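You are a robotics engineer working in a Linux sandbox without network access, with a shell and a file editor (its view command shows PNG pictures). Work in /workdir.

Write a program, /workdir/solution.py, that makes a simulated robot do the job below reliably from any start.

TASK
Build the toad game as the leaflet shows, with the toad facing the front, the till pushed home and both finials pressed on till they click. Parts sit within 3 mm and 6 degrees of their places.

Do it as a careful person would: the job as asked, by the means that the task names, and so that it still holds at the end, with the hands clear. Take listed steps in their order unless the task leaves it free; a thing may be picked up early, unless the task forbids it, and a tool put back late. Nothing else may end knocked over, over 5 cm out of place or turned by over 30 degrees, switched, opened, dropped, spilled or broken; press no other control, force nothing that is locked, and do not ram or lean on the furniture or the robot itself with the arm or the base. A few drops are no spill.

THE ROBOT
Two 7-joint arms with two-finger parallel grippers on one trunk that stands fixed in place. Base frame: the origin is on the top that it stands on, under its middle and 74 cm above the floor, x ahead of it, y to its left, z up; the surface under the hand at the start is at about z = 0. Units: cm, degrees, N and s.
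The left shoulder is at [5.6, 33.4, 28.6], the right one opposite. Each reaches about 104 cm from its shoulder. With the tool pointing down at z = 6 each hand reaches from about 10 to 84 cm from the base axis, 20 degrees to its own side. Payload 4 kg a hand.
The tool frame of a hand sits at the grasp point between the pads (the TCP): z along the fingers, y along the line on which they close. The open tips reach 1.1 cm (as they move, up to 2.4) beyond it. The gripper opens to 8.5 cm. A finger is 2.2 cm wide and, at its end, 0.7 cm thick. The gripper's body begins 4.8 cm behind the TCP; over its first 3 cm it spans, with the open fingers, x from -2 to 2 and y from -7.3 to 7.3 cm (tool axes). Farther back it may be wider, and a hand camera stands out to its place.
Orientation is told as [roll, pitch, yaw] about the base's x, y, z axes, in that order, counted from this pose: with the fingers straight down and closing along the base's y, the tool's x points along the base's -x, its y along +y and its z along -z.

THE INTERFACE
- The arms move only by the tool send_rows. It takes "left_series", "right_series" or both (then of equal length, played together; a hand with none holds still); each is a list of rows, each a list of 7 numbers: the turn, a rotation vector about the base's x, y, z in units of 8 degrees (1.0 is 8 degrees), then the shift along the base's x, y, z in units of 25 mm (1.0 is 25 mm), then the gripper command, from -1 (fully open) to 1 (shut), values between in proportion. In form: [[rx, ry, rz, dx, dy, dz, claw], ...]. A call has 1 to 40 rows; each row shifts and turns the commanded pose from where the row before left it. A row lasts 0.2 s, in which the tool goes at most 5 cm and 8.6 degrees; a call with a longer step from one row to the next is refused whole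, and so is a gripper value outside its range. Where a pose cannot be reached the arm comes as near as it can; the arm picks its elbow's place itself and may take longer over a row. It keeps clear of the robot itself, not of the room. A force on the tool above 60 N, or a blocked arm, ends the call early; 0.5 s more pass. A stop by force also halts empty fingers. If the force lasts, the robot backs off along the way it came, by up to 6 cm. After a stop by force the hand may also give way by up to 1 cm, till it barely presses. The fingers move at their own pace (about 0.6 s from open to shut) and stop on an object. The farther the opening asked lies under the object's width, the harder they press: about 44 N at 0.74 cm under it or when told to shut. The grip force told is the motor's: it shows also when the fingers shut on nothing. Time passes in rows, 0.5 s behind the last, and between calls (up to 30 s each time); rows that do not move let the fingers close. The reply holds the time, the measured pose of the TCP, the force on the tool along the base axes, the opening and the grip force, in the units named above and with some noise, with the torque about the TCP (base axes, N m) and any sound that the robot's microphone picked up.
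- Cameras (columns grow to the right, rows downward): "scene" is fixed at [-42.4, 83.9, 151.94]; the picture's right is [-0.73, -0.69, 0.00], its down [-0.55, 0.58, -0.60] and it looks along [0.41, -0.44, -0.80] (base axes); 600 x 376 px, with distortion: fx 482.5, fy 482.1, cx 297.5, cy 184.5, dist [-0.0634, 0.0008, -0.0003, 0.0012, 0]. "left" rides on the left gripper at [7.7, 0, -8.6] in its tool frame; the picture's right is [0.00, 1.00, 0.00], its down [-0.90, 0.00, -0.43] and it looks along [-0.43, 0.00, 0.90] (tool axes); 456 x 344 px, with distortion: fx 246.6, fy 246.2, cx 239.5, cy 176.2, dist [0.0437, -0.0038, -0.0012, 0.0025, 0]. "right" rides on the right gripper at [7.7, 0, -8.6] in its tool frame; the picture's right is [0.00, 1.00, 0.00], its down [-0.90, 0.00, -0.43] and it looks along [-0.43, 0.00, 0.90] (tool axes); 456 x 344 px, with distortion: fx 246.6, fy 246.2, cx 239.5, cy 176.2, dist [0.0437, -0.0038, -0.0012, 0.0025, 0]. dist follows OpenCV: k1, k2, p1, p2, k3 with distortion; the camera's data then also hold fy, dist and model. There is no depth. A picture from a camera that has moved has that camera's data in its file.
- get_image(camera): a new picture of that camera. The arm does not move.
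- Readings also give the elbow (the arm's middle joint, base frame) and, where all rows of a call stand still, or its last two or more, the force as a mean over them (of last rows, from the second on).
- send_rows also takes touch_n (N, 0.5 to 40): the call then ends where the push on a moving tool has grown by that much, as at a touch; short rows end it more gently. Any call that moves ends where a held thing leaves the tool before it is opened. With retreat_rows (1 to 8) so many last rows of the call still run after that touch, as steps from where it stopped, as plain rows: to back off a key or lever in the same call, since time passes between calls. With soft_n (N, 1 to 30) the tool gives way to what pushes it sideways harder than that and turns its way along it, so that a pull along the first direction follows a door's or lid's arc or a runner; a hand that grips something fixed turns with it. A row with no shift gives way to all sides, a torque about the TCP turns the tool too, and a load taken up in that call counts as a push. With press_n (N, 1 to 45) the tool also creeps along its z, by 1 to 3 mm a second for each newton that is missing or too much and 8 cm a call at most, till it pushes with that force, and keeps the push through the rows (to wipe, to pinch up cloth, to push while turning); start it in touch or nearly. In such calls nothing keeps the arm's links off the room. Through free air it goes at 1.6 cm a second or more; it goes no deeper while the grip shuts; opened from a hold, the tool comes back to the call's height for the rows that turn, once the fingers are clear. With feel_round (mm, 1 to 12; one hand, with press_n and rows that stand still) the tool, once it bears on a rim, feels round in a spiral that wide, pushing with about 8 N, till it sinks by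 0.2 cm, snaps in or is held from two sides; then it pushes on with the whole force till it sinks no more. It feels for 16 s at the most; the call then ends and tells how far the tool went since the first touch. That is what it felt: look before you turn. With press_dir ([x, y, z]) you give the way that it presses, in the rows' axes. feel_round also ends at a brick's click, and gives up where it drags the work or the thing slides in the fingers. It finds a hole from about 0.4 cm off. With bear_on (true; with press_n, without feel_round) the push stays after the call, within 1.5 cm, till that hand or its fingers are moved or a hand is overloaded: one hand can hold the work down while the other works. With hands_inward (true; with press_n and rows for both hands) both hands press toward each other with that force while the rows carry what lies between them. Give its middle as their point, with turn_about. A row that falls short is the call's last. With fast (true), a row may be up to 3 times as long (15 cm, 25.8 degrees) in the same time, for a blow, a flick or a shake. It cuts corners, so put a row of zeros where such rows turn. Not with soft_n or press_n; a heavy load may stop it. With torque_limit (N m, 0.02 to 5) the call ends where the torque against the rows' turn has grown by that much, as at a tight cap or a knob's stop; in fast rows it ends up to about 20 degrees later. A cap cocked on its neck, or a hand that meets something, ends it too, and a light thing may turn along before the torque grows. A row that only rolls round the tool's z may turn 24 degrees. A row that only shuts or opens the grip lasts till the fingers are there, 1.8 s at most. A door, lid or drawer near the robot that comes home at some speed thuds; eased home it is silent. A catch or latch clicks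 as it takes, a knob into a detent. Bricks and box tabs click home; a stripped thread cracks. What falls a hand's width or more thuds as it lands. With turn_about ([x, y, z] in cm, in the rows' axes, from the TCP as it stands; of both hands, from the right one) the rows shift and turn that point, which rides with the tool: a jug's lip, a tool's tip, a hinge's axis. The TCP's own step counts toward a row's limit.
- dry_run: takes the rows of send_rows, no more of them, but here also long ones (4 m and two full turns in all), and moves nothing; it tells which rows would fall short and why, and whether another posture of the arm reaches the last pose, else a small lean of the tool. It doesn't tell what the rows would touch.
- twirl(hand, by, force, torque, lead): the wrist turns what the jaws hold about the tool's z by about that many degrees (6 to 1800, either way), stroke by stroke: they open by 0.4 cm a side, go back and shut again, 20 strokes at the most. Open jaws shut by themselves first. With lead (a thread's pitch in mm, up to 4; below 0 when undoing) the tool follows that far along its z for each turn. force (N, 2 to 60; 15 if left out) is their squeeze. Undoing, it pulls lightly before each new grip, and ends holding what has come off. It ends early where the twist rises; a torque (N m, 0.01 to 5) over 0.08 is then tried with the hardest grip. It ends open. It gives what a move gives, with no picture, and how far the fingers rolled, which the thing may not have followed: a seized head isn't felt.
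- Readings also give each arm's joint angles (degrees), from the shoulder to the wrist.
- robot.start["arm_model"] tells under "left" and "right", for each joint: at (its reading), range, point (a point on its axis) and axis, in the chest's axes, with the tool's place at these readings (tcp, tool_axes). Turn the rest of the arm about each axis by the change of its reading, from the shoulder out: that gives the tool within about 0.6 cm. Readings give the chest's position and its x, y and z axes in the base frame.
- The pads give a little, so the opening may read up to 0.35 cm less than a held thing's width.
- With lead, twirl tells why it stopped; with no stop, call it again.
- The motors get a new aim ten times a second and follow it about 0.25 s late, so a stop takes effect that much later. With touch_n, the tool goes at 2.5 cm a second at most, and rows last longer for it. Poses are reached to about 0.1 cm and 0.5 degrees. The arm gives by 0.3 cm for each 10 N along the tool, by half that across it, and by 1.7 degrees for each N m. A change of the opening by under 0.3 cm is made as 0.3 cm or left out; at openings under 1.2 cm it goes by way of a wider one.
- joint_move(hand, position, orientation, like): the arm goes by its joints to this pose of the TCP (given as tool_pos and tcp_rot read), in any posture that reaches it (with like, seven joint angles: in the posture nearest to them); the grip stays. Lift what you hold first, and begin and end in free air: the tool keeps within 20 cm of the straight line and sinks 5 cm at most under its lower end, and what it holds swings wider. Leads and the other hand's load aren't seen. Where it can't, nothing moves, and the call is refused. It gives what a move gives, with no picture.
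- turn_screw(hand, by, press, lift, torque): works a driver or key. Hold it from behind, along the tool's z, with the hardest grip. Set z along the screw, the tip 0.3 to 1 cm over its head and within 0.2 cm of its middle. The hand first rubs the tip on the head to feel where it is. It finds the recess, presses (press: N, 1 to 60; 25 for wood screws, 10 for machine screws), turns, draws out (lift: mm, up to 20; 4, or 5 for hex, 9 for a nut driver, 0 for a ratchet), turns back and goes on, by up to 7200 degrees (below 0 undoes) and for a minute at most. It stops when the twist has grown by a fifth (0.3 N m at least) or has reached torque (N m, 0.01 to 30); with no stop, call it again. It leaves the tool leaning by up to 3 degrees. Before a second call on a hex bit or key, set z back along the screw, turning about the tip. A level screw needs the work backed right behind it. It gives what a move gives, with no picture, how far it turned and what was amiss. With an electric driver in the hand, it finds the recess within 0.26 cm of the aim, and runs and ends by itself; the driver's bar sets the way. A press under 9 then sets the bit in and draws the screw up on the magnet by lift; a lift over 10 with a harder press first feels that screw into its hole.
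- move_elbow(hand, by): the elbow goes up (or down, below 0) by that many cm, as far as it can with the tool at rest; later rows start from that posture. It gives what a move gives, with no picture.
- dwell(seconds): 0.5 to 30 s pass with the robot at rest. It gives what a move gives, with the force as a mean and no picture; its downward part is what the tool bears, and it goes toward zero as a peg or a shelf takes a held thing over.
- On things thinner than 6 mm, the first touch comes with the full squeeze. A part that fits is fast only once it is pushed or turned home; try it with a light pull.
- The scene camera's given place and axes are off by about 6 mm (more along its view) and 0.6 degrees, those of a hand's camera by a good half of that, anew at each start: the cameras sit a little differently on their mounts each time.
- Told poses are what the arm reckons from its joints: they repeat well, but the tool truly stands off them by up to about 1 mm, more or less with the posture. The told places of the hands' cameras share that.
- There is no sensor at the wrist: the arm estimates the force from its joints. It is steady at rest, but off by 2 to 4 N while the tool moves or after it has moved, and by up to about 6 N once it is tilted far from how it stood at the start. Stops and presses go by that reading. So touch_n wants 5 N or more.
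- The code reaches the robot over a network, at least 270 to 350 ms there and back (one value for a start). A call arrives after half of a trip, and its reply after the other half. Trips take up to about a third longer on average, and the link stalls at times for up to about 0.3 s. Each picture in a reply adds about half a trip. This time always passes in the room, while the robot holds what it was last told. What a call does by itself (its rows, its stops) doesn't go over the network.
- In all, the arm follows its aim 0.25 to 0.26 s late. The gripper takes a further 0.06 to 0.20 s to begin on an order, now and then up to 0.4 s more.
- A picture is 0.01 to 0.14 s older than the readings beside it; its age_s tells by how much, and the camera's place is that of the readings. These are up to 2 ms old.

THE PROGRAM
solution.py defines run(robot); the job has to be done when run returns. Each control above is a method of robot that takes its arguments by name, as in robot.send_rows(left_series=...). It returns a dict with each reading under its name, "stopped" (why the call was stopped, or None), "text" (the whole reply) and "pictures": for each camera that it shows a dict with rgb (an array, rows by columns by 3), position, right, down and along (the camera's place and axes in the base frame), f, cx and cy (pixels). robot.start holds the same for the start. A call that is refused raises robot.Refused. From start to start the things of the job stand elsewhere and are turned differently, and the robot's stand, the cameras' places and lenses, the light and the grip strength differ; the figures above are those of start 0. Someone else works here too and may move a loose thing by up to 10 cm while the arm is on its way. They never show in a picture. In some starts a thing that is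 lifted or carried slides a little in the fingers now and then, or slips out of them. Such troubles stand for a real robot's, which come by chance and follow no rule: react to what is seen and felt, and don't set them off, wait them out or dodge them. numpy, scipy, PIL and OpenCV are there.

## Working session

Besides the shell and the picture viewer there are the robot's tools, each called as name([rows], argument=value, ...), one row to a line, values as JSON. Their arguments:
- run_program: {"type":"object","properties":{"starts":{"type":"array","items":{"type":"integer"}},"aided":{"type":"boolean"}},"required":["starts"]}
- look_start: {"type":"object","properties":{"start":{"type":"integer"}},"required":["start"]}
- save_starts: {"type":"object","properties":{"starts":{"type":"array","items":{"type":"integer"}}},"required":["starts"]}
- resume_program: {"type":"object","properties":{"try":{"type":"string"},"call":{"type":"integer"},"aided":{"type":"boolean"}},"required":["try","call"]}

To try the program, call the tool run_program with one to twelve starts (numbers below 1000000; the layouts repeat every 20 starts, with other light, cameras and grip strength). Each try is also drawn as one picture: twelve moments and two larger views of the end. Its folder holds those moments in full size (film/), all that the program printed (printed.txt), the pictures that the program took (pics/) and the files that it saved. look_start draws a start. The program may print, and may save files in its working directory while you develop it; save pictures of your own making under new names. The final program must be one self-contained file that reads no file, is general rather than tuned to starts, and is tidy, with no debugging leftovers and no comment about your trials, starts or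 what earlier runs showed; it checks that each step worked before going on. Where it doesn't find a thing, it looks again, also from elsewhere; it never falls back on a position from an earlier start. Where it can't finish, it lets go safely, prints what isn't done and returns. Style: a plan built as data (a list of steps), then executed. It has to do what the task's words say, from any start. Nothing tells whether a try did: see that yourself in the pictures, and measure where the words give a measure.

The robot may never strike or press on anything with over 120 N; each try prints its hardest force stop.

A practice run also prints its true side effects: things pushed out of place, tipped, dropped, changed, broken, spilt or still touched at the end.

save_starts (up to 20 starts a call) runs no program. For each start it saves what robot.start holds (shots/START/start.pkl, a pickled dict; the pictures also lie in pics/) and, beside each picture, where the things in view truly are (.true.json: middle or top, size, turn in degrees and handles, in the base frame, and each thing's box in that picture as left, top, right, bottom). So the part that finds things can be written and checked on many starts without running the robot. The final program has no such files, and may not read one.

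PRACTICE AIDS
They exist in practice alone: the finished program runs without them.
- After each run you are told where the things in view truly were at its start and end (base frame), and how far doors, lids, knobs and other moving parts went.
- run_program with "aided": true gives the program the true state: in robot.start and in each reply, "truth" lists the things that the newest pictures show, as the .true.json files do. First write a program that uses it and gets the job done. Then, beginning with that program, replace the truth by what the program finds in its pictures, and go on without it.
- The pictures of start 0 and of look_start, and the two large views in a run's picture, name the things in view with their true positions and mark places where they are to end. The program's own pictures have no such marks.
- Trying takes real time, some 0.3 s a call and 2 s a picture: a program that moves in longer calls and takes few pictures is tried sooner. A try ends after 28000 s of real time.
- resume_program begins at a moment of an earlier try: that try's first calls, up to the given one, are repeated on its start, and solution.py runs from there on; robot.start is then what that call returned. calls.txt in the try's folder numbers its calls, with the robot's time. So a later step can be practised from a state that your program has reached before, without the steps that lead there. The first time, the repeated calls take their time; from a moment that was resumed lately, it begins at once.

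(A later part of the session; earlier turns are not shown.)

```bash
cd /workdir && cat src/e_scene.py src/k_kin.py
```

```text
# ---------------------------------------------------------------------------
# What is on the table
# ---------------------------------------------------------------------------

class Thing:
    """A part or a piece of the furnishing, and where it was last seen. It is level if it lies in one of its rests."""

    def __init__(self, kind, pose, level=True):
        self.kind, self.shape, self.pose, self.level, self.lost = kind, kind.shape, pose, level, False

    def __iter__(self):
        return iter((self.shape, self.pose))

    @property
    def middle(self):
        return apply(self.pose, self.shape.middle)


class Fitted(Thing):
    """A part in its seat: it goes where the cabinet goes. It isn't fast while it still needs a push."""

    def __init__(self, kind, seat, cabinet, fast=True):
        self.kind, self.shape, self.seat, self.cabinet, self.fast = kind, kind.shape, seat, cabinet, fast

    @property
    def pose(self):
        return self.cabinet.pose @ self.seat


def solids_of(bodies, above=-np.inf, colours=()):
    """The solids that may hide a thing, since they reach above some height, or pass for it by their colour."""
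    return [patch for patch in patches(bodies)
            if patch.normal is None and (patch.points[:, 2].max() > above or patch.colour in colours)]


def best_match(evidence, group, poses, colours, span):
    return max((evidence.match(group, pose, colours, span) for pose in poses), key=lambda match: match.score)


def sharpen(kind, group, match, views, solids, turns):
    """Searches finely round a rough match."""
    radius = kind.shape.radius
    for span in (0.3 * radius, 0.1 * radius):
        middle = apply(match.pose, kind.shape.middle)
        evidence = Evidence(views, solids, middle, 2 * radius, min(0.25, radius / 22))
        poses = [about(middle, turn(Z, angle)) @ match.pose for angle in turns]
        match, turns = best_match(evidence, group, poses, kind.colours, span), np.divide(turns, 3)
    return match


def resting_poses(kind, views, solids, place):
    """For each way in which a part can rest, the few headings near a place that explain the most pixels."""
    group, radius = [Body(kind.shape, SAME)], kind.shape.radius
    for rotation, period in kind.rests:
        rest = resting(kind.shape, rotation)
        evidence = Evidence(views, solids, place + apply(rest, kind.shape.middle), 2.5 * radius + 2, radius / 12)
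        matches = [evidence.match(group, shift(place) @ turn(Z, angle) @ rest, kind.colours, 2 + radius / 4)
                   for angle in range(0, period, 15)]
        scores = np.array([match.score for match in matches])
        peaks = scores >= np.maximum(np.maximum(np.roll(scores, 1), np.roll(scores, -1)), 0.8 * scores.max())
        for index in sorted(np.flatnonzero(peaks), key=lambda index: -scores[index])[:3]:
            if matches[index].share > 0.1:
                yield sharpen(kind, group, matches[index], views, solids, (-10, -5, 0, 5, 10)).pose


def tumbled_poses(kind, views, solids, place):
    """Poses near a place, turned any way and at any height, that explain its pixels; bred from random ones."""
    shape, random = kind.shape, np.random.default_rng(0)
    levels = [Evidence(views, solids, place + height * Z, shape.radius + 2, 0.3) for height in np.arange(0.5, 9, 0.5)]
    middle = max(levels, key=lambda level: level.agreed(kind.colours[0]).sum()).middle
    evidence = Evidence(views, solids, middle, 2.5 * shape.radius + 2, shape.radius / 16)

    def matched(pose, span):
        return evidence.match([Body(shape, SAME)], raised_clear(shape, pose, place[2]), kind.colours, span)

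    turns = Rotation.random(500, random_state=random).as_rotvec(degrees=True)
    found = [matched(shift(middle) @ turn(vector) @ shift(-shape.middle), 2 + shape.radius / 4) for vector in turns]
    for count, spread in (32, 12), (16, 7), (10, 4), (8, 2):
        found = sorted(found, key=lambda match: -match.score)[:count]
        for number, _ in itertools.product(range(count), range(15)):
            change = spread * random.normal(size=6) * (0, 0, shape.radius / 60, 1, 1, 1)
            trial = matched(nudged(Body(shape, found[number].pose), change), 0.2 * shape.radius)
            found[number] = max(found[number], trial, key=lambda match: match.score)
    return [match.pose for match in found if match.share > 0.2]


def raised_clear(shape, pose, ground):
    return shift(0, 0, max(0, ground - lowest(shape, pose))) @ pose


def grounded(shape, pose, others):
    """Pictures tell a height badly: this lets a body down, or up, onto what lies just under it."""
    poses = [shift(0, 0, lift) @ pose for lift in np.arange(-1, 1.01, 0.05)]
    free = np.array([min(clearance([Body(shape, pose)], others, 0.1), lowest(shape, pose)) for pose in poses])
    first = np.argmax(free > min(free[-1], 0) - 0.04)
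    return poses[first] if first else pose


Guess = namedtuple("Guess", "merit support part")


class Scene:
    """The furnishing, the loose parts and the parts already fitted to the cabinet."""

    def __init__(self):
        self.furnishing, self.loose, self.fitted = {}, [], {}
        self.misses = []

    @contextmanager
    def attempt(self, arm, tool):
        """Keeps a hand's pose on record unless all goes well there, so that other ways are tried next."""
        self.misses.append((arm, tool))
        yield
        self.misses.pop()

    @property
    def cabinet(self):
        return self.furnishing["cabinet"].pose

    def game(self):
        """The cabinet and what is fitted to it, in the cabinet's frame."""
        return [Body(CABINET, SAME)] + [Body(part.shape, part.seat) for part in self.fitted.values()]

    def bodies(self, *without):
        things = [*self.furnishing.values(), *self.loose, *self.fitted.values()]
        return [Body(*thing) for thing in things if thing not in without]

    def ground(self, point):
        """Height of what a part would stand on here."""
        tops = [0.0]
        for name, top in ("board", 0.8), ("rack", 0.8), ("cabinet", DECK):
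            if name in self.furnishing:
                shape, pose = self.furnishing[name]
                if np.all(np.abs(apply(inv(pose), point)[:2]) < shape.corners.max(0)[:2]):
                    tops.append(top)
        return max(tops)

    def missing(self):
        known = [part.kind.name for part in [*self.loose, *self.fitted.values()]]
        return [kind for name, kind in KINDS.items() if known.count(name) < kind.count]

    def agreement(self, thing, views, span=0.5):
        """How well the views bear out that a thing is still where it was."""
        radius = thing.shape.radius
        others = solids_of(self.bodies(thing), lowest(*thing) + 1, thing.kind.colours)
        evidence = Evidence(views, others, thing.middle, 2 * radius, min(0.25, radius / 22))
        return evidence.match([Body(thing.shape, SAME)], thing.pose, thing.kind.colours, span)

    def gone(self, thing, views):
        """Whether the views show its place, and there neither its colour nor its edges."""
        match = self.agreement(thing, views)
        return match.seen > 0.5 and match.share < 0 and match.share + 2 * settle(
            thing, views, (0.15, 0.15, 0.05, 0, 0, 3), self.bodies(thing), (3, 1.5))[1].support < 0

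    def offsets(self, views):
        """How far to the side of its seat the views show each fitted part, in the cabinet's frame."""
        def placing(number, index, values):
            errors, shifts = values[:6 * len(views)].reshape(-1, 6), values[6 * len(views):].reshape(-1, 2)
            return shown(views[number], errors[number]) @ self.cabinet @ shift(*shifts[index], 0) @ game[index].pose

        game, things = self.game(), [self.furnishing["cabinet"], *self.fitted.values()]
        sightings = [Sighting(thing.shape, view, partial(placing, number, index), view.hand + self.bodies(thing))
                     for number, view in enumerate(views) for index, thing in enumerate(things)]
        found = measure(sightings, [0.15] * 6 * len(views) + [0, 0] + [0.25, 0.25] * len(self.fitted))
        return dict(zip(self.fitted, found.values[6 * len(views) + 2:].reshape(-1, 2)))

    def seat_part(self, name, part, seat, fast):
        self.loose.remove(part)
        self.fitted[name] = Fitted(part.kind, seat, self.furnishing["cabinet"], fast)

    def unseat(self, name):
        part = self.fitted.pop(name)
        self.loose.append(Thing(part.kind, part.pose))
        self.loose[-1].lost = True

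    def find_furnishing(self, kind, views):
        """Searches the whole table for the cabinet, a tray or the leaflet."""
        old = self.furnishing.get(kind.name)
        group = self.game() if kind.shape is CABINET else [Body(kind.shape, SAME)]
        solids = solids_of(self.loose, DECK) if kind.shape is CABINET else solids_of(self.bodies(old))
        if kind.shape is CABINET and any("red" in part.kind.colours for part in self.fitted.values()):
            kind = replace(kind, colours=["red", "brass", "dark", "green"])     # the walls tint the deck
        x = 58 if kind.shape is LEAFLET else 33
        evidence = Evidence(views, solids, (x, 0, kind.shape.middle[2]), (50, 80), 0.7)
        poses = [shift(x, 0, 0) @ turn(Z, angle) for angle in range(0, kind.rests[0][1], 10)]
        match = best_match(evidence, group, poses, kind.colours, (20, 50))
        flips = [match, match._replace(pose=match.pose @ HALF_TURN)][:1 + (kind.shape is CABINET)]
        match = max((sharpen(kind, group, flip, views, solids, (-6, -3, 0, 3, 6)) for flip in flips),
                    key=lambda flip: flip.score)
        if match.share > 0.05 and match.seen > 0.3:
            rim_near = kind.shape is BOARD and match.pose[0, 1] < 0
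            thing = self.furnishing.setdefault(kind.name, Thing(kind, SAME))
            thing.pose, thing.lost = match.pose @ HALF_TURN if rim_near else match.pose, False
            return True
        return False

    def find_parts(self, views, around, fallen=False):
        """Searches round a place for the parts whose whereabouts aren't known, the best fits first.

        Parts that have fallen may also lie in their seats, or aslant on other things.
        """
        for colour in "red", "brass":
            while wanted := [kind for kind in self.missing() if kind.colours[0] == colour]:
                spots = self.spots(views, colour, around)[:2 * len(wanted) + 3]
                guesses = self.guesses(resting_poses, wanted, views, spots)
                guesses += [self.guess(Thing(step.kind, self.cabinet @ step.seat), views) for step in PLAN
                            if fallen and step.kind in wanted and step.name not in self.fitted]
                if fallen and not any(guess.support > 0.7 and guess.merit > 0 for guess in guesses):
                    guesses += self.guesses(tumbled_poses, wanted, views, spots[:2])
                count = len(self.loose)
                for merit, _, part in sorted(guesses, key=lambda guess: -guess.merit):
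                    if part.kind in self.missing() and self.guess(part, views).merit > 0.6 * merit > 0:
                        self.loose.append(part)
                if len(self.loose) == count:
                    break

    def guesses(self, poses, kinds, views, spots):
        parts = [Thing(kind, pose, poses is resting_poses) for spot in spots for kind in kinds
                 for pose in poses(kind, views, *spot)]
        return [self.guess(part, views) for part in parts if clearance([part], [Body(CABINET, self.cabinet)], 0) > -0.6]

    def guess(self, part, views):
        """Rates a part's pose by the pixels that it explains and by how well its edges fit."""
        support = self.refine(part, views) - (0 if part.level else 0.08)
        match = self.agreement(part, views)
        free = clearance([part], [*self.loose, *self.fitted.values()], 0.1) > -0.45
        likely = free and match.seen > 0.5 and support > 0.2 and support + match.share > 0.72
        return Guess(match.score * support * likely, support, part)

    def spots(self, views, colour, around):
        """Places with pixels of a colour that nothing known explains, each with the solids that may hide it."""
        found = []
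        for level in 0, DECK:
            solids = solids_of(self.bodies(), level + 1, [colour]) + solids_of(self.loose)
            for place in Evidence(views, solids, (*around[:2], level + 2), 22, 0.25).blobs(colour, 1):
                if abs(self.ground(place) - level) < 1:
                    found.append((solids, np.r_[place[:2], self.ground(place)]))
        return found

    def refine(self, thing, views):
        """Brings a thing's pose in line with its edges; gives how well they support it."""
        others = self.bodies(thing)
        if not thing.level and len(views) > 1:
            thing.pose = grounded(thing.shape, settle(thing, views, (0.4, 0.4, 0.4, 8, 8, 8), others)[0], others)
        thing.pose, found = settle(thing, views, (0.4, 0.4, 0, 0, 0, 10), others)
        return found.support
# ---------------------------------------------------------------------------
# Arm kinematics
# ---------------------------------------------------------------------------

class Chain:
    """The joints of one arm, used to choose postures well inside their ranges."""

    REST = np.array([0.0, 20, -30, 90, 0, 70, 0])
    PULL = np.array([0.02, 0.1, 1.0, 0.0, 0.1, 0.05, 0.0])
    MARGIN = np.array([15.0, 15, 15, 5, 15, 8, 14])

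    def __init__(self, model, chest):
        self.zero = np.array(model["at"])
        self.low, self.high = np.array(model["range"]).T
        self.points = apply(chest, model["point"])
        self.axes = unit(np.array(model["axis"]) @ chest[:3, :3].T)
        tool = shift(model["tcp"])
        tool[:3, :3] = Rotation.from_matrix(np.array(model["tool_axes"]).T).as_matrix()
        self.tool = chest @ tool

    def forward(self, angles):
        """Tool pose, and a point and an axis for each joint."""
        motion, points, axes = np.eye(4), [], []
        for point, axis, angle in zip(self.points, self.axes, angles - self.zero):
            points.append(apply(motion, point))
            axes.append(motion[:3, :3] @ axis)
            step = turn(axis, angle)
            step[:3, 3] = point - step[:3, :3] @ point
            motion = motion @ step
        return motion @ self.tool, np.array(points), np.array(axes)

    def follow(self, goal, angles, relax=False):
        """Angles near the given ones that come close to the goal, and whether they are a valid answer.

        With relax, the spare freedom moves the arm toward its rest posture.
        """
        low, high = self.low + self.MARGIN, self.high - self.MARGIN
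        for _ in range(60):
            pose, points, axes = self.forward(angles)
            error = np.r_[goal[:3, 3] - pose[:3, 3], rotvec(goal @ inv(pose)) / 2]
            jacobian = np.c_[np.radians(np.cross(axes, pose[:3, 3] - points)), axes / 2].T
            excess = np.clip(angles, low, high) - angles
            pull = self.PULL * 1e-3 * relax
            stiff = 0.05 * (excess != 0) * relax
            step = np.linalg.solve(30 * jacobian.T @ jacobian + np.diag(pull + stiff + 1e-3),
                                   30 * jacobian.T @ error + pull * (self.REST - angles) + stiff * excess)
            angles = angles + step * min(1, 25 / np.abs(step).max(initial=1e-9))
            if np.abs(step).max() < 0.3:
                break
        inside = np.all((angles > self.low + 1) & (angles < self.high - 1))
        return angles, inside and length(error) < 0.3

    def postures(self, goal):
        """Easy postures that reach the goal, the easiest first."""
        wrist = goal[:3, 3] - 31 * goal[:3, 2] - self.points[1]
        seed = self.REST.copy()
        seed[0] = self.zero[0]
        _, points, axes = self.forward(seed)
        seed[0] += axes[0, 2] * ((heading(wrist) - heading(points[5] - points[1]) + 180) % 360 - 180)
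        pose, _, axes = self.forward(seed)
        roll = rotvec(align(goal[:3, 2], pose[:3, 2]) @ goal @ inv(pose)) @ axes[6]
        answers = [self.follow(goal, np.r_[seed[:6], last], relax=True)
                   for last in (roll - 360, roll, roll + 360) if abs(last) < 235]
        return sorted((angles for angles, valid in answers if valid), key=self.strain)

    def strain(self, angles):
        room = np.minimum(angles - self.low, self.high - angles) / self.MARGIN
        straight_wrist = max(0, 1 - abs(angles[5]) / 20)
        return (self.PULL @ ((angles - self.REST) / 90) ** 2
                + np.sum(np.maximum(0, 1.3 - room) ** 2) + 2 * straight_wrist)
```

```bash
cd /workdir && cat src/l_arm.py src/m_plan.py
```

```text
# ---------------------------------------------------------------------------
# One arm
# ---------------------------------------------------------------------------

OPEN, SHUT = 8.5, 0.0
EMPTY = 0.25    # the opening under which the fingers hold nothing
TOUCH = 7       # the force that counts as a touch


class Setback(Exception):
    """Something didn't go as planned."""


def raised(pose, height):
    """The pose, lifted to at least this height."""
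    return shift(0, 0, max(0, height - pose[2, 3])) @ pose


def between(start, goal, pace):
    """Poses that lead from one pose to another in steps of a row."""
    distance, angle = apart(start, goal)
    count = int(np.ceil(max(distance / pace, angle / 7.5, 1)))
    return [blend(start, goal, share) for share in np.arange(1, count + 1) / count]


class Arm:
    """Moves a hand and keeps its latest readings.

    `tool` is the measured pose and `sent` the pose that the arm has been told to hold.
    A part in the hand is `part`, held by `grip`.
    """

    def __init__(self, robot, side):
        self.robot, self.side = robot, side
        self.outward = 1 if side == "left" else -1
        self.opening, self.parked = OPEN, False
        self.part = self.grip = self.other = None
        self.offset = np.zeros(3)
        self.read(robot.start)
        chest = shift(robot.start["chest position"])
        chest[:3, :3] = np.array(robot.start["chest axes"]).T
        self.chain = Chain(robot.start["arm_model"][side], chest)
        self.camera = Camera(robot.start["pictures"][side], self.tool)

    def read(self, reply, sent=None):
        self.tool = shift(reply[f"{self.side}_tool_pos"] + self.offset)
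        self.tool[:3, :3] = Rotation.from_euler("xyz", reply[f"{self.side}_tcp_rot"], degrees=True).as_matrix()
        self.sent = self.tool = self.tool @ DOWN
        self.angles, self.elbow = np.array(reply[f"{self.side}_joint angles"]), np.array(reply[f"{self.side}_elbow"])
        self.gap, self.force = reply[f"{self.side}_finger_gap"], np.array(reply[f"{self.side}_ft_force"])
        self.stopped = reply["stopped"]
        self.heard = " ".join(line for line in reply["text"].splitlines() if line.startswith("heard"))
        if sent is not None and not self.stopped and self.at(sent, 0.25, 0.7):
            self.sent = shift((self.tool - sent)[:3, 3] / 2) @ sent
        if self.part:
            self.part.pose = self.tool @ inv(self.grip.tool)
            if self.gap < EMPTY:
                name, self.part.lost, self.part = self.part.kind.name, True, None
                raise Setback(f"the {name} slipped out of the fingers")

    def look(self):
        return View(self.robot.get_image(camera=self.side)["pictures"][self.side], self.camera, self.gap, self.tool)

    def reconcile(self, views):
        """The tool's readings are off by a fixed shift. Views with the hand turned tell it from the camera's mount."""
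        rows = np.vstack([np.c_[view.reading[:3, :3], X, Y] for view in views])
        answer = np.linalg.lstsq(rows, np.ravel([(view.told - view.reading)[:3, 3] for view in views]), rcond=None)[0]
        turns = Rotation.from_matrix([view.reading[:3, :3].T @ view.told[:3, :3] for view in views])
        self.camera.mount = shift(answer[:3]) @ turn(turns.mean().as_rotvec(degrees=True))
        offset = np.r_[answer[3:], 0]
        self.offset, self.tool, self.sent = self.offset + offset, shift(offset) @ self.tool, shift(offset) @ self.sent
        for view in views:
            view.develop()

    def at(self, pose, distance=0.5, angle=1.0):
        return within(self.tool, pose, distance, angle)

    def fits(self, grip):
        """Whether the fingers stand as they do on a part that is so gripped."""
        return abs(self.gap - grip.width + 0.05) < (0.45 if grip.rough else 0.22)

    def play(self, poses, **options):
        """Sends the hand through poses that lie a row apart. False if it was stopped or fell short."""
        for first in range(0, len(poses), 40):
            chunk = poses[first:first + 40]
            rows = [[*(rotvec(b @ inv(a)) / 8).tolist(), *((b - a)[:3, 3] / 2.5).tolist(), 1 - 2 * self.opening / OPEN]
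                    for a, b in zip([self.sent] + chunk, chunk)]
            self.read(self.robot.send_rows(**{f"{self.side}_series": rows}, **options), chunk[-1])
            if self.stopped or not self.at(chunk[-1], 2, 3):
                return False
        return True

    def glide(self, goal, pace=3.5, **options):
        return self.play(between(self.sent, goal, pace), **options)

    def go(self, goal, pace=3.5, **options):
        """Goes straight to a pose in free air."""
        if self.glide(goal, pace, **options) and not self.at(goal, 0.25) and length(self.force) < TOUCH + 2:
            self.glide(goal, pace, **options)
        if self.stopped or not self.at(goal):
            raise Setback(f"the {self.side} hand didn't get where it was sent")

    def move(self, offset, pace=3.5):
        self.go(shift(offset) @ self.sent, pace)

    def feel(self, goal, pace=0.4, touch=TOUCH):
        """Goes toward a pose till the hand meets something; a touch that gives way again doesn't count."""
        for _ in range(4):
            before = self.tool
            if self.glide(goal, pace, touch_n=touch) or self.at(before, 0.08):
                break

    def press(self, force, rows=3, **options):
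        """Pushes along the tool, then lets the push off."""
        self.play([self.sent] * rows, press_n=force, **options)
        heard = self.heard
        self.glide(self.sent @ shift(0, 0, -0.03 * force - 0.3), 1)
        return heard

    def close_in(self, goal):
        """Goes to a pose nearby as exactly as the arm can. It skips very small steps, hence the detours."""
        self.go(goal, 1.5)
        for _ in range(3):
            error = goal - self.tool
            if length(error[:2, 3]) > 0.06 or abs(error[2, 3]) > 0.1 or abs(rotvec(inv(goal) @ self.tool)[2]) > 0.15:
                self.play([shift(0, 0, 0.2) @ goal @ turn(Z, 0.7), goal])

    def set_fingers(self, opening):
        self.opening = min(opening, OPEN)
        self.play([self.sent])

    def swing(self, goal):
        """Poses that lead straight to the goal, rolling the way that ends in an easy posture; and that posture."""
        postures = self.chain.postures(goal)
        if not postures:
            raise Setback(f"a place is out of the {self.side} arm's reach")
        posture = min(postures, key=lambda angles: self.chain.strain(angles) + abs(angles[6] - self.angles[6]) / 300)
        unrolled = align(self.sent[:3, 2], goal[:3, 2]) @ self.sent
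        unrolled[:3, 3] = goal[:3, 3]
        wanted = posture[6] - self.chain.follow(unrolled, self.angles)[0][6]
        roll = rotvec(inv(unrolled) @ goal)[2]
        roll += 360 * np.round((wanted * self.chain.axes[6] @ self.chain.tool[:3, 2] - roll) / 360)
        distance, angle = apart(self.sent, unrolled)
        shares = np.linspace(0, 1, 2 + int(max(distance / (3.5 if self.part else 4.3), np.hypot(angle, roll) / 7.4)))
        return [blend(self.sent, unrolled, share) @ turn(Z, roll * share) for share in shares], posture

    def strain(self, tool):
        """How awkward a pose is for this arm."""
        postures = self.chain.postures(tool)
        return self.chain.strain(postures[0]) + max(0, -self.outward * tool[1, 3]) / 25 if postures else np.inf

    def cramped(self, posture):
        return self.chain.strain(self.angles) > self.chain.strain(posture) + 1.2

    def twisted(self):
        """Whether the shoulder is wound so far from rest that rows would soon meet a joint's limit."""
        return abs(self.angles[2] - Chain.REST[2]) > 95 or abs(self.angles[0]) > 135

    def rearrange(self, goal, posture):
        """Goes by the joints, to take up an easy posture."""
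        orientation = Rotation.from_matrix((goal @ DOWN)[:3, :3]).as_euler("xyz", degrees=True)
        self.read(self.robot.joint_move(hand=self.side, position=goal[:3, 3].tolist(),
                                        orientation=orientation.tolist(), like=posture.tolist()))


# ---------------------------------------------------------------------------
# Choosing grips and ways
# ---------------------------------------------------------------------------

# A way to take or leave a part: its pose and the fingers' opening there. It is
# left on the "table", in its "seat" or in the other "hand", which takes a twin of it by a grip.
Hold = namedtuple("Hold", "cost pose opening place twin grip", defaults=["table", None, None])
Carry = namedtuple("Carry", "cost arm part grip source")
Push = namedtuple("Push", "cost arm tool way")
LIFTS = (0.4, 1.5, 3, 6, 10)
OVER_GAME = 24      # a height at which the hand is over the game
CLEAR_HEIGHT = 34   # and one at which it is over everything with any part
STEEPEST = 56       # the most that the hand leans near the table
AJAR = 0.8          # how far from home the till is let go
GAP = 0.35          # between a part and the cabinet when they are lined up
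MOST_STRAIN = 12


def cheapest(options):
    return min(filter(None, options), key=lambda option: option.cost, default=None)


def hands(tools, gap):
    return [Body(shape, tool) for tool in tools for shape in gripper_shapes(round(gap, 1))]


def room(tools, gap, obstacles, enough=0.6):
    """How far the hand stays from the table and the obstacles at these poses; its body needs more."""
    least = enough
    for shape, margin in zip(gripper_shapes(round(gap, 1)), (0, 0.35)):
        bodies = [Body(shape, tool) for tool in tools]
        least = min(least, clearance(bodies, obstacles, enough + margin) - margin,
                    min(lowest(*body) for body in bodies) - margin)
    return least


def way_out(tool):
    """The steepest direction in which the open fingers leave a part without pushing it."""
    return unit(Z - tool[2, 1] * tool[:3, 1])


class Planner:
    """Finds how a part gets to its seat: straight, or set down or handed over on the way.

    It remembers what it has worked out, so it serves for one state of the scene only.
    """

    def __init__(self, scene, arms, part, step, cabinet):
        self.arms, self.part, self.step, self.cabinet, self.misses = arms, part, step, cabinet, scene.misses
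        self.around = scene.bodies(part, scene.furnishing["cabinet"], *scene.fitted.values()) + [Body(STAND, SAME)]
        self.obstacles = self.around + [Body(shape, cabinet @ place) for shape, place in scene.game()]
        self.known = {}

    def remembered(self, work, *arguments):
        key = (work.__name__, *(item.round(2).tobytes() if isinstance(item, np.ndarray) else item for item in arguments))
            self.known[key] = work(*arguments)

    def hold(self, arm, pose, grip):
        """How the hand takes or leaves the part at this pose, from above; None if it can't."""
        tool = pose @ grip.tool
        lean = slope(-tool[:3, 2])
        if lean > STEEPEST or room([tool], grip.width, self.obstacles) < 0.06:
            return None
        way = [shift(lift * way_out(tool)) @ tool for lift in LIFTS]
        for play in 0.8, 0.5, 0.3, 0.15:
            opening = min(grip.width + 2 * play, OPEN)
            free = room(way, opening, self.obstacles + [Body(self.part.shape, pose)])
            if free > min(0.5 * play, 0.25) and room([tool], opening, self.obstacles) > 0.04:
                cost = max(arm.strain(tool), arm.strain(raised(tool, OVER_GAME))) + (lean / 40) ** 2 + 0.3 / free
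                cost += sum(1 + (other is arm) for other, miss in self.misses if within(tool, miss, 1, 20))
                return Hold(cost + 2 * abs(tool[2, 1]), pose, opening) if cost < MOST_STRAIN else None
        return None

    def seating(self, arm, grip):
        """The best way to bring the part, so held, into its seat."""
        def option(seat):
            if self.part.shape is not TILL:
                hold = self.hold(arm, self.cabinet @ seat, grip)
                return hold and hold._replace(place="seat")
            way = [self.cabinet @ shift(np.add(self.step.gates[0], (0, y, 0))) @ seat for y in (-GAP, 1, 3, 6 - AJAR)]
            first, last = self.hold(arm, way[0], grip), self.hold(arm, way[-1], grip)
            free = clearance([Body(TILL, pose) for pose in way], self.around, 1)
            if first and last and free > 0.2:
                return Hold(max(first.cost, last.cost) + 0.3 / free, self.cabinet @ seat, last.opening, "seat")
            return None

        return None if grip.rough else cheapest(option(self.step.seat @ twin) for twin in self.part.kind.twins)

    def can_seat(self):
        return any(self.onward(arm, grip, 1) for arm in self.arms for grip in self.part.kind.grips)

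    def spots(self, arm):
        """Free places on an arm's side of the table, the roomy and near ones first."""
        places = np.array(list(itertools.product(range(15, 56, 4), arm.outward * np.arange(-12, 61, 4), [0.0])))
        free = np.min([shape.distance(apply(inv(pose), places + 0.4 * Z)) for shape, pose in self.obstacles], 0)
        feet = np.vstack([apply(pose, shape.corners)[:, :2] for shape, pose in self.obstacles])
        sides = ConvexHull(feet).equations      # the table reaches at least as far as the things on it
        free = np.minimum(free, 4 - np.max(places[:, :2] @ sides[:, :2].T + sides[:, 2], axis=1))
        free -= min(self.part.shape.radius, 6)
        merit = np.minimum(free, 6) - 0.12 * length(places - self.part.middle) - 0.2 * np.abs(places[:, 0] - 39)
        chosen = []
        for index in np.argsort(-merit):
            if free[index] > 0 and all(length(places[index] - place) > 9 for place in chosen):
                chosen.append(places[index])
        return chosen[:4]

    def layings(self, arm, grip, rotation):
        """Ways to set the part down so turned, each with the pose in which it then comes to rest."""
        kind, rest = self.part.kind, resting(self.part.shape, rotation)
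        back = -(rest @ grip.tool)[:3, 2]
        rock = np.clip(slope(back) - 42, 0, kind.steady if slope(rest[:3, 2]) < 1 else 0)
        rocked = shift(0, 0, 0.1) @ resting(kind.shape, turn(unit(np.cross(back, Z)), rock) @ rotation)
        for spot in self.remembered(self.spots, arm) if slope(back) - rock < STEEPEST else []:
            places = [shift(spot) @ turn(Z, angle) for angle in range(0, 360, 45)]
            options = [(self.hold(arm, place @ rocked, grip), place @ rest) for place in places
                       if clearance([Body(kind.shape, place @ rest)], self.obstacles, 1.1) > 1]
            yield from sorted((option for option in options if option[0]), key=lambda option: option[0].cost)

    def staging(self, arm, grip, carries):
        """Where to set down the part, so held, to get it to its seat in so many more carries."""
        best = None
        for rotation, _ in self.part.kind.rests:
            for hold, landing in itertools.islice(self.layings(arm, grip, rotation), 10):
                if carry := self.remembered(self.carry, landing, carries):
                    best = cheapest([best, hold._replace(cost=hold.cost + carry.cost / 2)])
                    if carry.cost < 3 * carries:
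                        break
            if best:
                break
        return best

    def riddance(self, arm, grip):
        """Where to set down the part at all: as it can lie, or else as it hangs from the hand."""
        hanging = DOWN @ inv(grip.tool) @ shift(grip.tool[:3, 3])
        for rotation in [rest[0] for rest in self.part.kind.rests] + [hanging]:
            for hold, _ in self.layings(arm, grip, rotation):
                return hold
        return None

    def handover(self, giver, grip):
        """Where to hold out the part so that the other hand takes it by a grip that serves for the seat."""
        taker, opening, options = giver.other, 4.0, []
        giving = hands([grip.tool @ shift(0, 0, -back) for back in (0, 4, 8)], min(grip.width + 1.6, OPEN))
        for wanted, twin in itertools.product(self.part.kind.grips, self.part.kind.twins):
            tool = twin @ wanted.tool
            taking = hands([tool @ shift(0, 0, -back) for back in (0, 4, 8)], opening)
            if not options and self.onward(taker, wanted, 1) and clearance(taking, giving, 2.1) > 2:
                spread = align(tool[:3, 2] - grip.tool[:3, 2], giver.outward * Y)
                for y, roll in itertools.product((-20, 0, 20), range(0, 360, 45)):
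                    pose = shift(38, y, 26) @ turn(Y, roll) @ spread @ shift(-self.part.shape.middle)
                    bodies = [Body(shape, pose @ place) for shape, place in [*giving, *taking, (self.part.shape, SAME)]]
                    if min(lowest(*body) for body in bodies) > 5 and clearance(bodies, self.obstacles, 3.1) > 3:
                        cost = giver.strain(pose @ grip.tool) + taker.strain(pose @ tool) + pose[2, :3] @ tool[:3, 2]
                        options.append(Hold(cost + 4, pose, opening, "hand", twin, wanted))
        return cheapest(option for option in options if option.cost < MOST_STRAIN)

    def onward(self, arm, grip, carries):
        """Where the part, so held, is to go next to be in its seat after so many carries."""
        key = arm, grip.tool.round(2).tobytes(), grip.rough, carries
            self.known[key] = self.seating(arm, grip) if carries == 1 else self.staging(arm, grip, carries - 1)
            if carries == 2 and self.part.shape.radius > 8 and not self.known[key]:
                self.known[key] = self.handover(arm, grip)

    def carry(self, pose, carries):
        """The first of so many carries that take the part from this pose to its seat, or None."""
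        takings, best = [], None
        for arm, grip in itertools.product(self.arms, self.part.kind.grips):
            if arm.outward * pose[1, 3] > -15 and (carries > 1 or self.onward(arm, grip, 1)):
                hold = cheapest(self.hold(arm, pose @ twin, grip) for twin in self.part.kind.twins)
                takings += [Carry(hold.cost + grip.effort + arm.parked, arm, self.part, grip, hold)] if hold else []
        for taking in sorted(takings, key=lambda taking: taking.cost):
            if (not best or carries == 1) and (target := self.onward(taking.arm, taking.grip, carries)):
                best = cheapest([best, taking._replace(cost=taking.cost + target.cost)])
        return best

    def nudging(self):
        """How the shut fingers push the part off to where it can be gripped, or at least elsewhere."""
        (shape, pose), middle, pushes = self.part, self.part.middle, []
        points = apply(pose, shape.skin)
        for yaw, height in itertools.product(range(0, 360, 30), points[:, 2].min() + np.array([0.25, 0.8, 1.4])):
            along, across = ((points - middle) @ turn(Z, yaw)[:3, :2]).T
            ahead, met = turn(Z, yaw)[:3, 0], (np.abs(across) < 1) & (points[:, 2] > height + 0.3)
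            if met.any() and clearance([Body(shape, shift(d * ahead + 0.3 * Z) @ pose) for d in (1, 2.5, 4)], self.obstacles, 1) > 0:
                start = shift(*(middle + (along[met].min() - 1.6) * ahead)[:2], height + fingertip(SHUT))
                for tool in (start @ turn(Z, yaw + roll) @ DOWN for roll in range(0, 360, 90)):
                    down = [shift(0, 0, lift) @ tool for lift in (0, *LIFTS)]
                    if (room([shift(d * ahead) @ tool for d in (1.5, 3, 4.5)], SHUT, self.obstacles) > 0.1
                            and room(down, SHUT, [*self.obstacles, self.part]) > 0.1):
                        pushes += [Push(arm.strain(tool) + height, arm, tool, 4.5 * ahead) for arm in self.arms]
        pushes = sorted((push for push in pushes if push.cost < MOST_STRAIN + middle[2]), key=lambda push: push.cost)
        helpful = (push for carries in (1, 2, 3) for push in pushes
                   if self.remembered(self.carry, shift(0.8 * push.way) @ pose, carries))
        return next(itertools.chain(helpful, pushes), None)
```

```bash
cd /workdir && cat src/n_job.py
```

```text
# ---------------------------------------------------------------------------
# The job
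# ---------------------------------------------------------------------------

AIRSPACE = Shape(1.5, green=[box((-11, 11), (-9, 9), (0, 16.5))])


def overhead(point, height, yaw):
    return shift(np.clip(point[0], 22, 52), point[1], height) @ turn(Z, yaw) @ DOWN


class Askew(Setback):
    """A part lies so in the fingers that it has to be set down and taken anew."""


class Workshop:
    """The two arms and what they know of the table: moving about and looking."""

    def __init__(self, robot):
        self.robot, self.scene = robot, Scene()
        self.arms = self.right, self.left = Arm(robot, "right"), Arm(robot, "left")
        self.right.other, self.left.other = self.left, self.right

    def crossing_height(self, arm, path):
        """The least height at which the hand and its part pass well over everything along a path."""
        if len(self.scene.furnishing) < len(FURNISHING):
            return CLEAR_HEIGHT - 8
        obstacles = self.scene.bodies(arm.part) + [Body(AIRSPACE, self.scene.cabinet)]
        load = hands([SAME], max(arm.gap, arm.opening))
        load += [Body(arm.part.shape, inv(arm.grip.tool))] if arm.part else []
        for height in range(8, CLEAR_HEIGHT, 2):
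            movers = [Body(shape, raised(tool, height) @ place) for tool in path[::2] + path[-1:] for shape, place in load]
            if min(lowest(*body) for body in movers) > 3 and clearance(movers, obstacles, 2.1) > 2:
                return height
        return CLEAR_HEIGHT

    def transit(self, arm, goal):
        """Takes a hand straight up, across and straight down to a pose."""
        path, posture = arm.swing(goal)
        height = self.crossing_height(arm, path)
        path = [raised(pose, height) for pose in path]
        easy = not arm.twisted()
        if easy:
            rise = between(arm.sent, path[0], 3.5) + path[:1] if path[0][2, 3] > arm.sent[2, 3] + 0.3 else []
            easy = arm.play(rise + path[1:]) and not arm.cramped(posture)
            if arm.stopped:
                raise Setback(f"the {arm.side} arm met something")
        if not easy:
            if arm.tool[2, 3] < CLEAR_HEIGHT - 2:
                arm.glide(raised(arm.sent, CLEAR_HEIGHT))
            over = raised(goal, CLEAR_HEIGHT)
            inward = unit(arm.chain.points[1] - over[:3, 3]) * (1, 1, 0)
            arm.rearrange(over if arm.chain.postures(over) else shift(12 * inward) @ over, posture)
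            arm.go(raised(goal, height))
        if not arm.at(goal):
            arm.go(goal)

    def park(self, arm):
        """Takes an arm out to its side, with its elbow too."""
        if not arm.parked:
            poses = [overhead((33, 50 * arm.outward), 36, yaw) for yaw in range(0, 360, 45)]
            self.transit(arm, min(poses, key=lambda pose: arm.strain(pose) + apart(arm.tool, pose)[1] / 90))
            if arm.outward * arm.elbow[1] < 30:
                easiest = min(poses, key=arm.strain)
                arm.rearrange(easiest, arm.chain.postures(easiest)[0])
            arm.parked = True

    def give_turn(self, arm):
        """Clears the table's airspace for one arm."""
        self.park(arm.other)
        arm.parked = False

    def view(self, arm, point, height, yaw):
        arm.opening = arm.opening if arm.part else OPEN
        self.transit(arm, overhead(point, height, yaw))
        return arm.look()

    def views_round(self, arm, point, height, yaws, off=5):
        return [self.view(arm, point - off * turn(Z, yaw)[:3, 0], height, yaw) for yaw in yaws]

    def looker(self, point):
        """The arm that is to look at a place."""
        near = [arm for arm in self.arms if arm.outward * point[1] > -15]
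        arm = min(near, key=lambda arm: (arm.parked, -arm.outward * point[1]))
        self.give_turn(arm)
        return arm

    def survey(self):
        """Finds the furnishing, calibrates each hand's camera on the cabinet and finds the parts."""
        overviews = {self.right: self.view(self.right, (34, -22), 42, 0), self.left: self.view(self.left, (34, 28), 42, 0)}
        views = list(overviews.values())
        if not self.scene.find_furnishing(FURNISHING["cabinet"], views):
            self.find_cabinet()
        for arm, tray in (self.left, "rack"), (self.right, "board"):
            self.give_turn(arm)
            self.calibrate(arm, overviews[arm])
            for name in "board", "rack", "leaflet":
                self.scene.find_furnishing(FURNISHING[name], views)
            if tray in self.scene.furnishing:
                self.explore(self.scene.furnishing[tray].middle, [overviews[arm]])
        self.search(thorough=False)

    def calibrate(self, arm, overview):
        cabinet = self.scene.furnishing["cabinet"]
        for _ in range(3):
            views = [overview] + [self.view(arm, cabinet.middle + 2 * turn(Z, yaw)[:3, 0], 26, yaw) for yaw in (-90, 180)]
            arm.reconcile(views)
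            if calibrate(arm.camera, views, cabinet):
                return
            self.find_cabinet()
            self.give_turn(arm)
            overview = self.view(arm, cabinet.middle, 38, 0)
        raise Setback("the cabinet can't be measured")

    def find_cabinet(self):
        """Looks for the cabinet from higher up, from more and more places."""
        known, views = self.scene.furnishing.get("cabinet"), []
        for point in [known.middle if known else (32, 5), (32, 5), (32, -12), (32, 24)]:
            arm = self.looker(point)
            views += [self.view(arm, point, 38, yaw) for yaw in (-90, 180)]
            if self.scene.find_furnishing(FURNISHING["cabinet"], views):
                self.scene.refine(self.scene.furnishing["cabinet"], views)
                return
        raise Setback("the cabinet can't be found")

    def explore(self, point, earlier=(), thorough=False):
        """Looks at a place from several sides, forgets the parts that are gone from there and adds those not known."""
        arm, scene, views = self.looker(point), self.scene, []
        yaws = (180, 90, -90, 0) if arm is self.left else (180, -30, -90, 90)
        for yaw in yaws[:4 if thorough else 2]:
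            with suppress(Setback):
                views += self.views_round(arm, point, 25 + scene.ground(point) / 2, [yaw], 6 * thorough)
        if not views:
            return
        for name in FURNISHING.keys() - scene.furnishing.keys():
            scene.find_furnishing(FURNISHING[name], views)
        scene.loose = [part for part in scene.loose if not part.lost and not scene.gone(part, views)]
        known = len(scene.loose)
        views += earlier
        scene.find_parts(views, point, thorough)
        trays = [scene.furnishing[name] for name in ("board", "rack") if name in scene.furnishing]
        for thing in scene.loose[known:] + [tray for tray in trays if length(tray.middle - point) < 8]:
            scene.refine(thing, views)

    def search(self, places=(), thorough=True):
        """Looks for the parts whose whereabouts aren't known: at some likely places first, then all over the table."""
        start = places[0] if places else np.zeros(3)
        grid = [np.array((x, y, 0.0)) for x in (24, 44) for y in range(-44, 45, 22)]
        for point in [*places, *sorted(grid, key=lambda point: length(point - start))]:
            if self.scene.missing():
                self.explore(point, thorough=thorough)

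    def track_cabinet(self, view):
        cabinet = self.scene.furnishing["cabinet"]
        pose, found = settle(cabinet, [view], (0.3, 0.3, 0, 0, 0, 1.5), self.scene.bodies(cabinet), (7, 3, 1.5))
        if found.support < 0.28:
            cabinet.lost = True
            raise Setback("the cabinet isn't where it was")
        cabinet.pose = pose

    def track_part(self, arm, view):
        """Measures how a wall or the till lies between the fingers, in which it may have slid or pivoted."""
        part, pads = arm.part, np.array((0, 0, fingertip(arm.grip.width) - 0.8))
        follow = follow_till if part.shape is TILL else follow_wall
        held, support = follow(part.shape, view, inv(arm.grip.tool), pads, [*view.hand, *self.scene.bodies(part)])
        if support < 0.3:
            raise Askew(f"the {part.kind.name} has shifted in the fingers")
        arm.grip, part.pose = arm.grip._replace(tool=inv(held)), view.tool @ held
```

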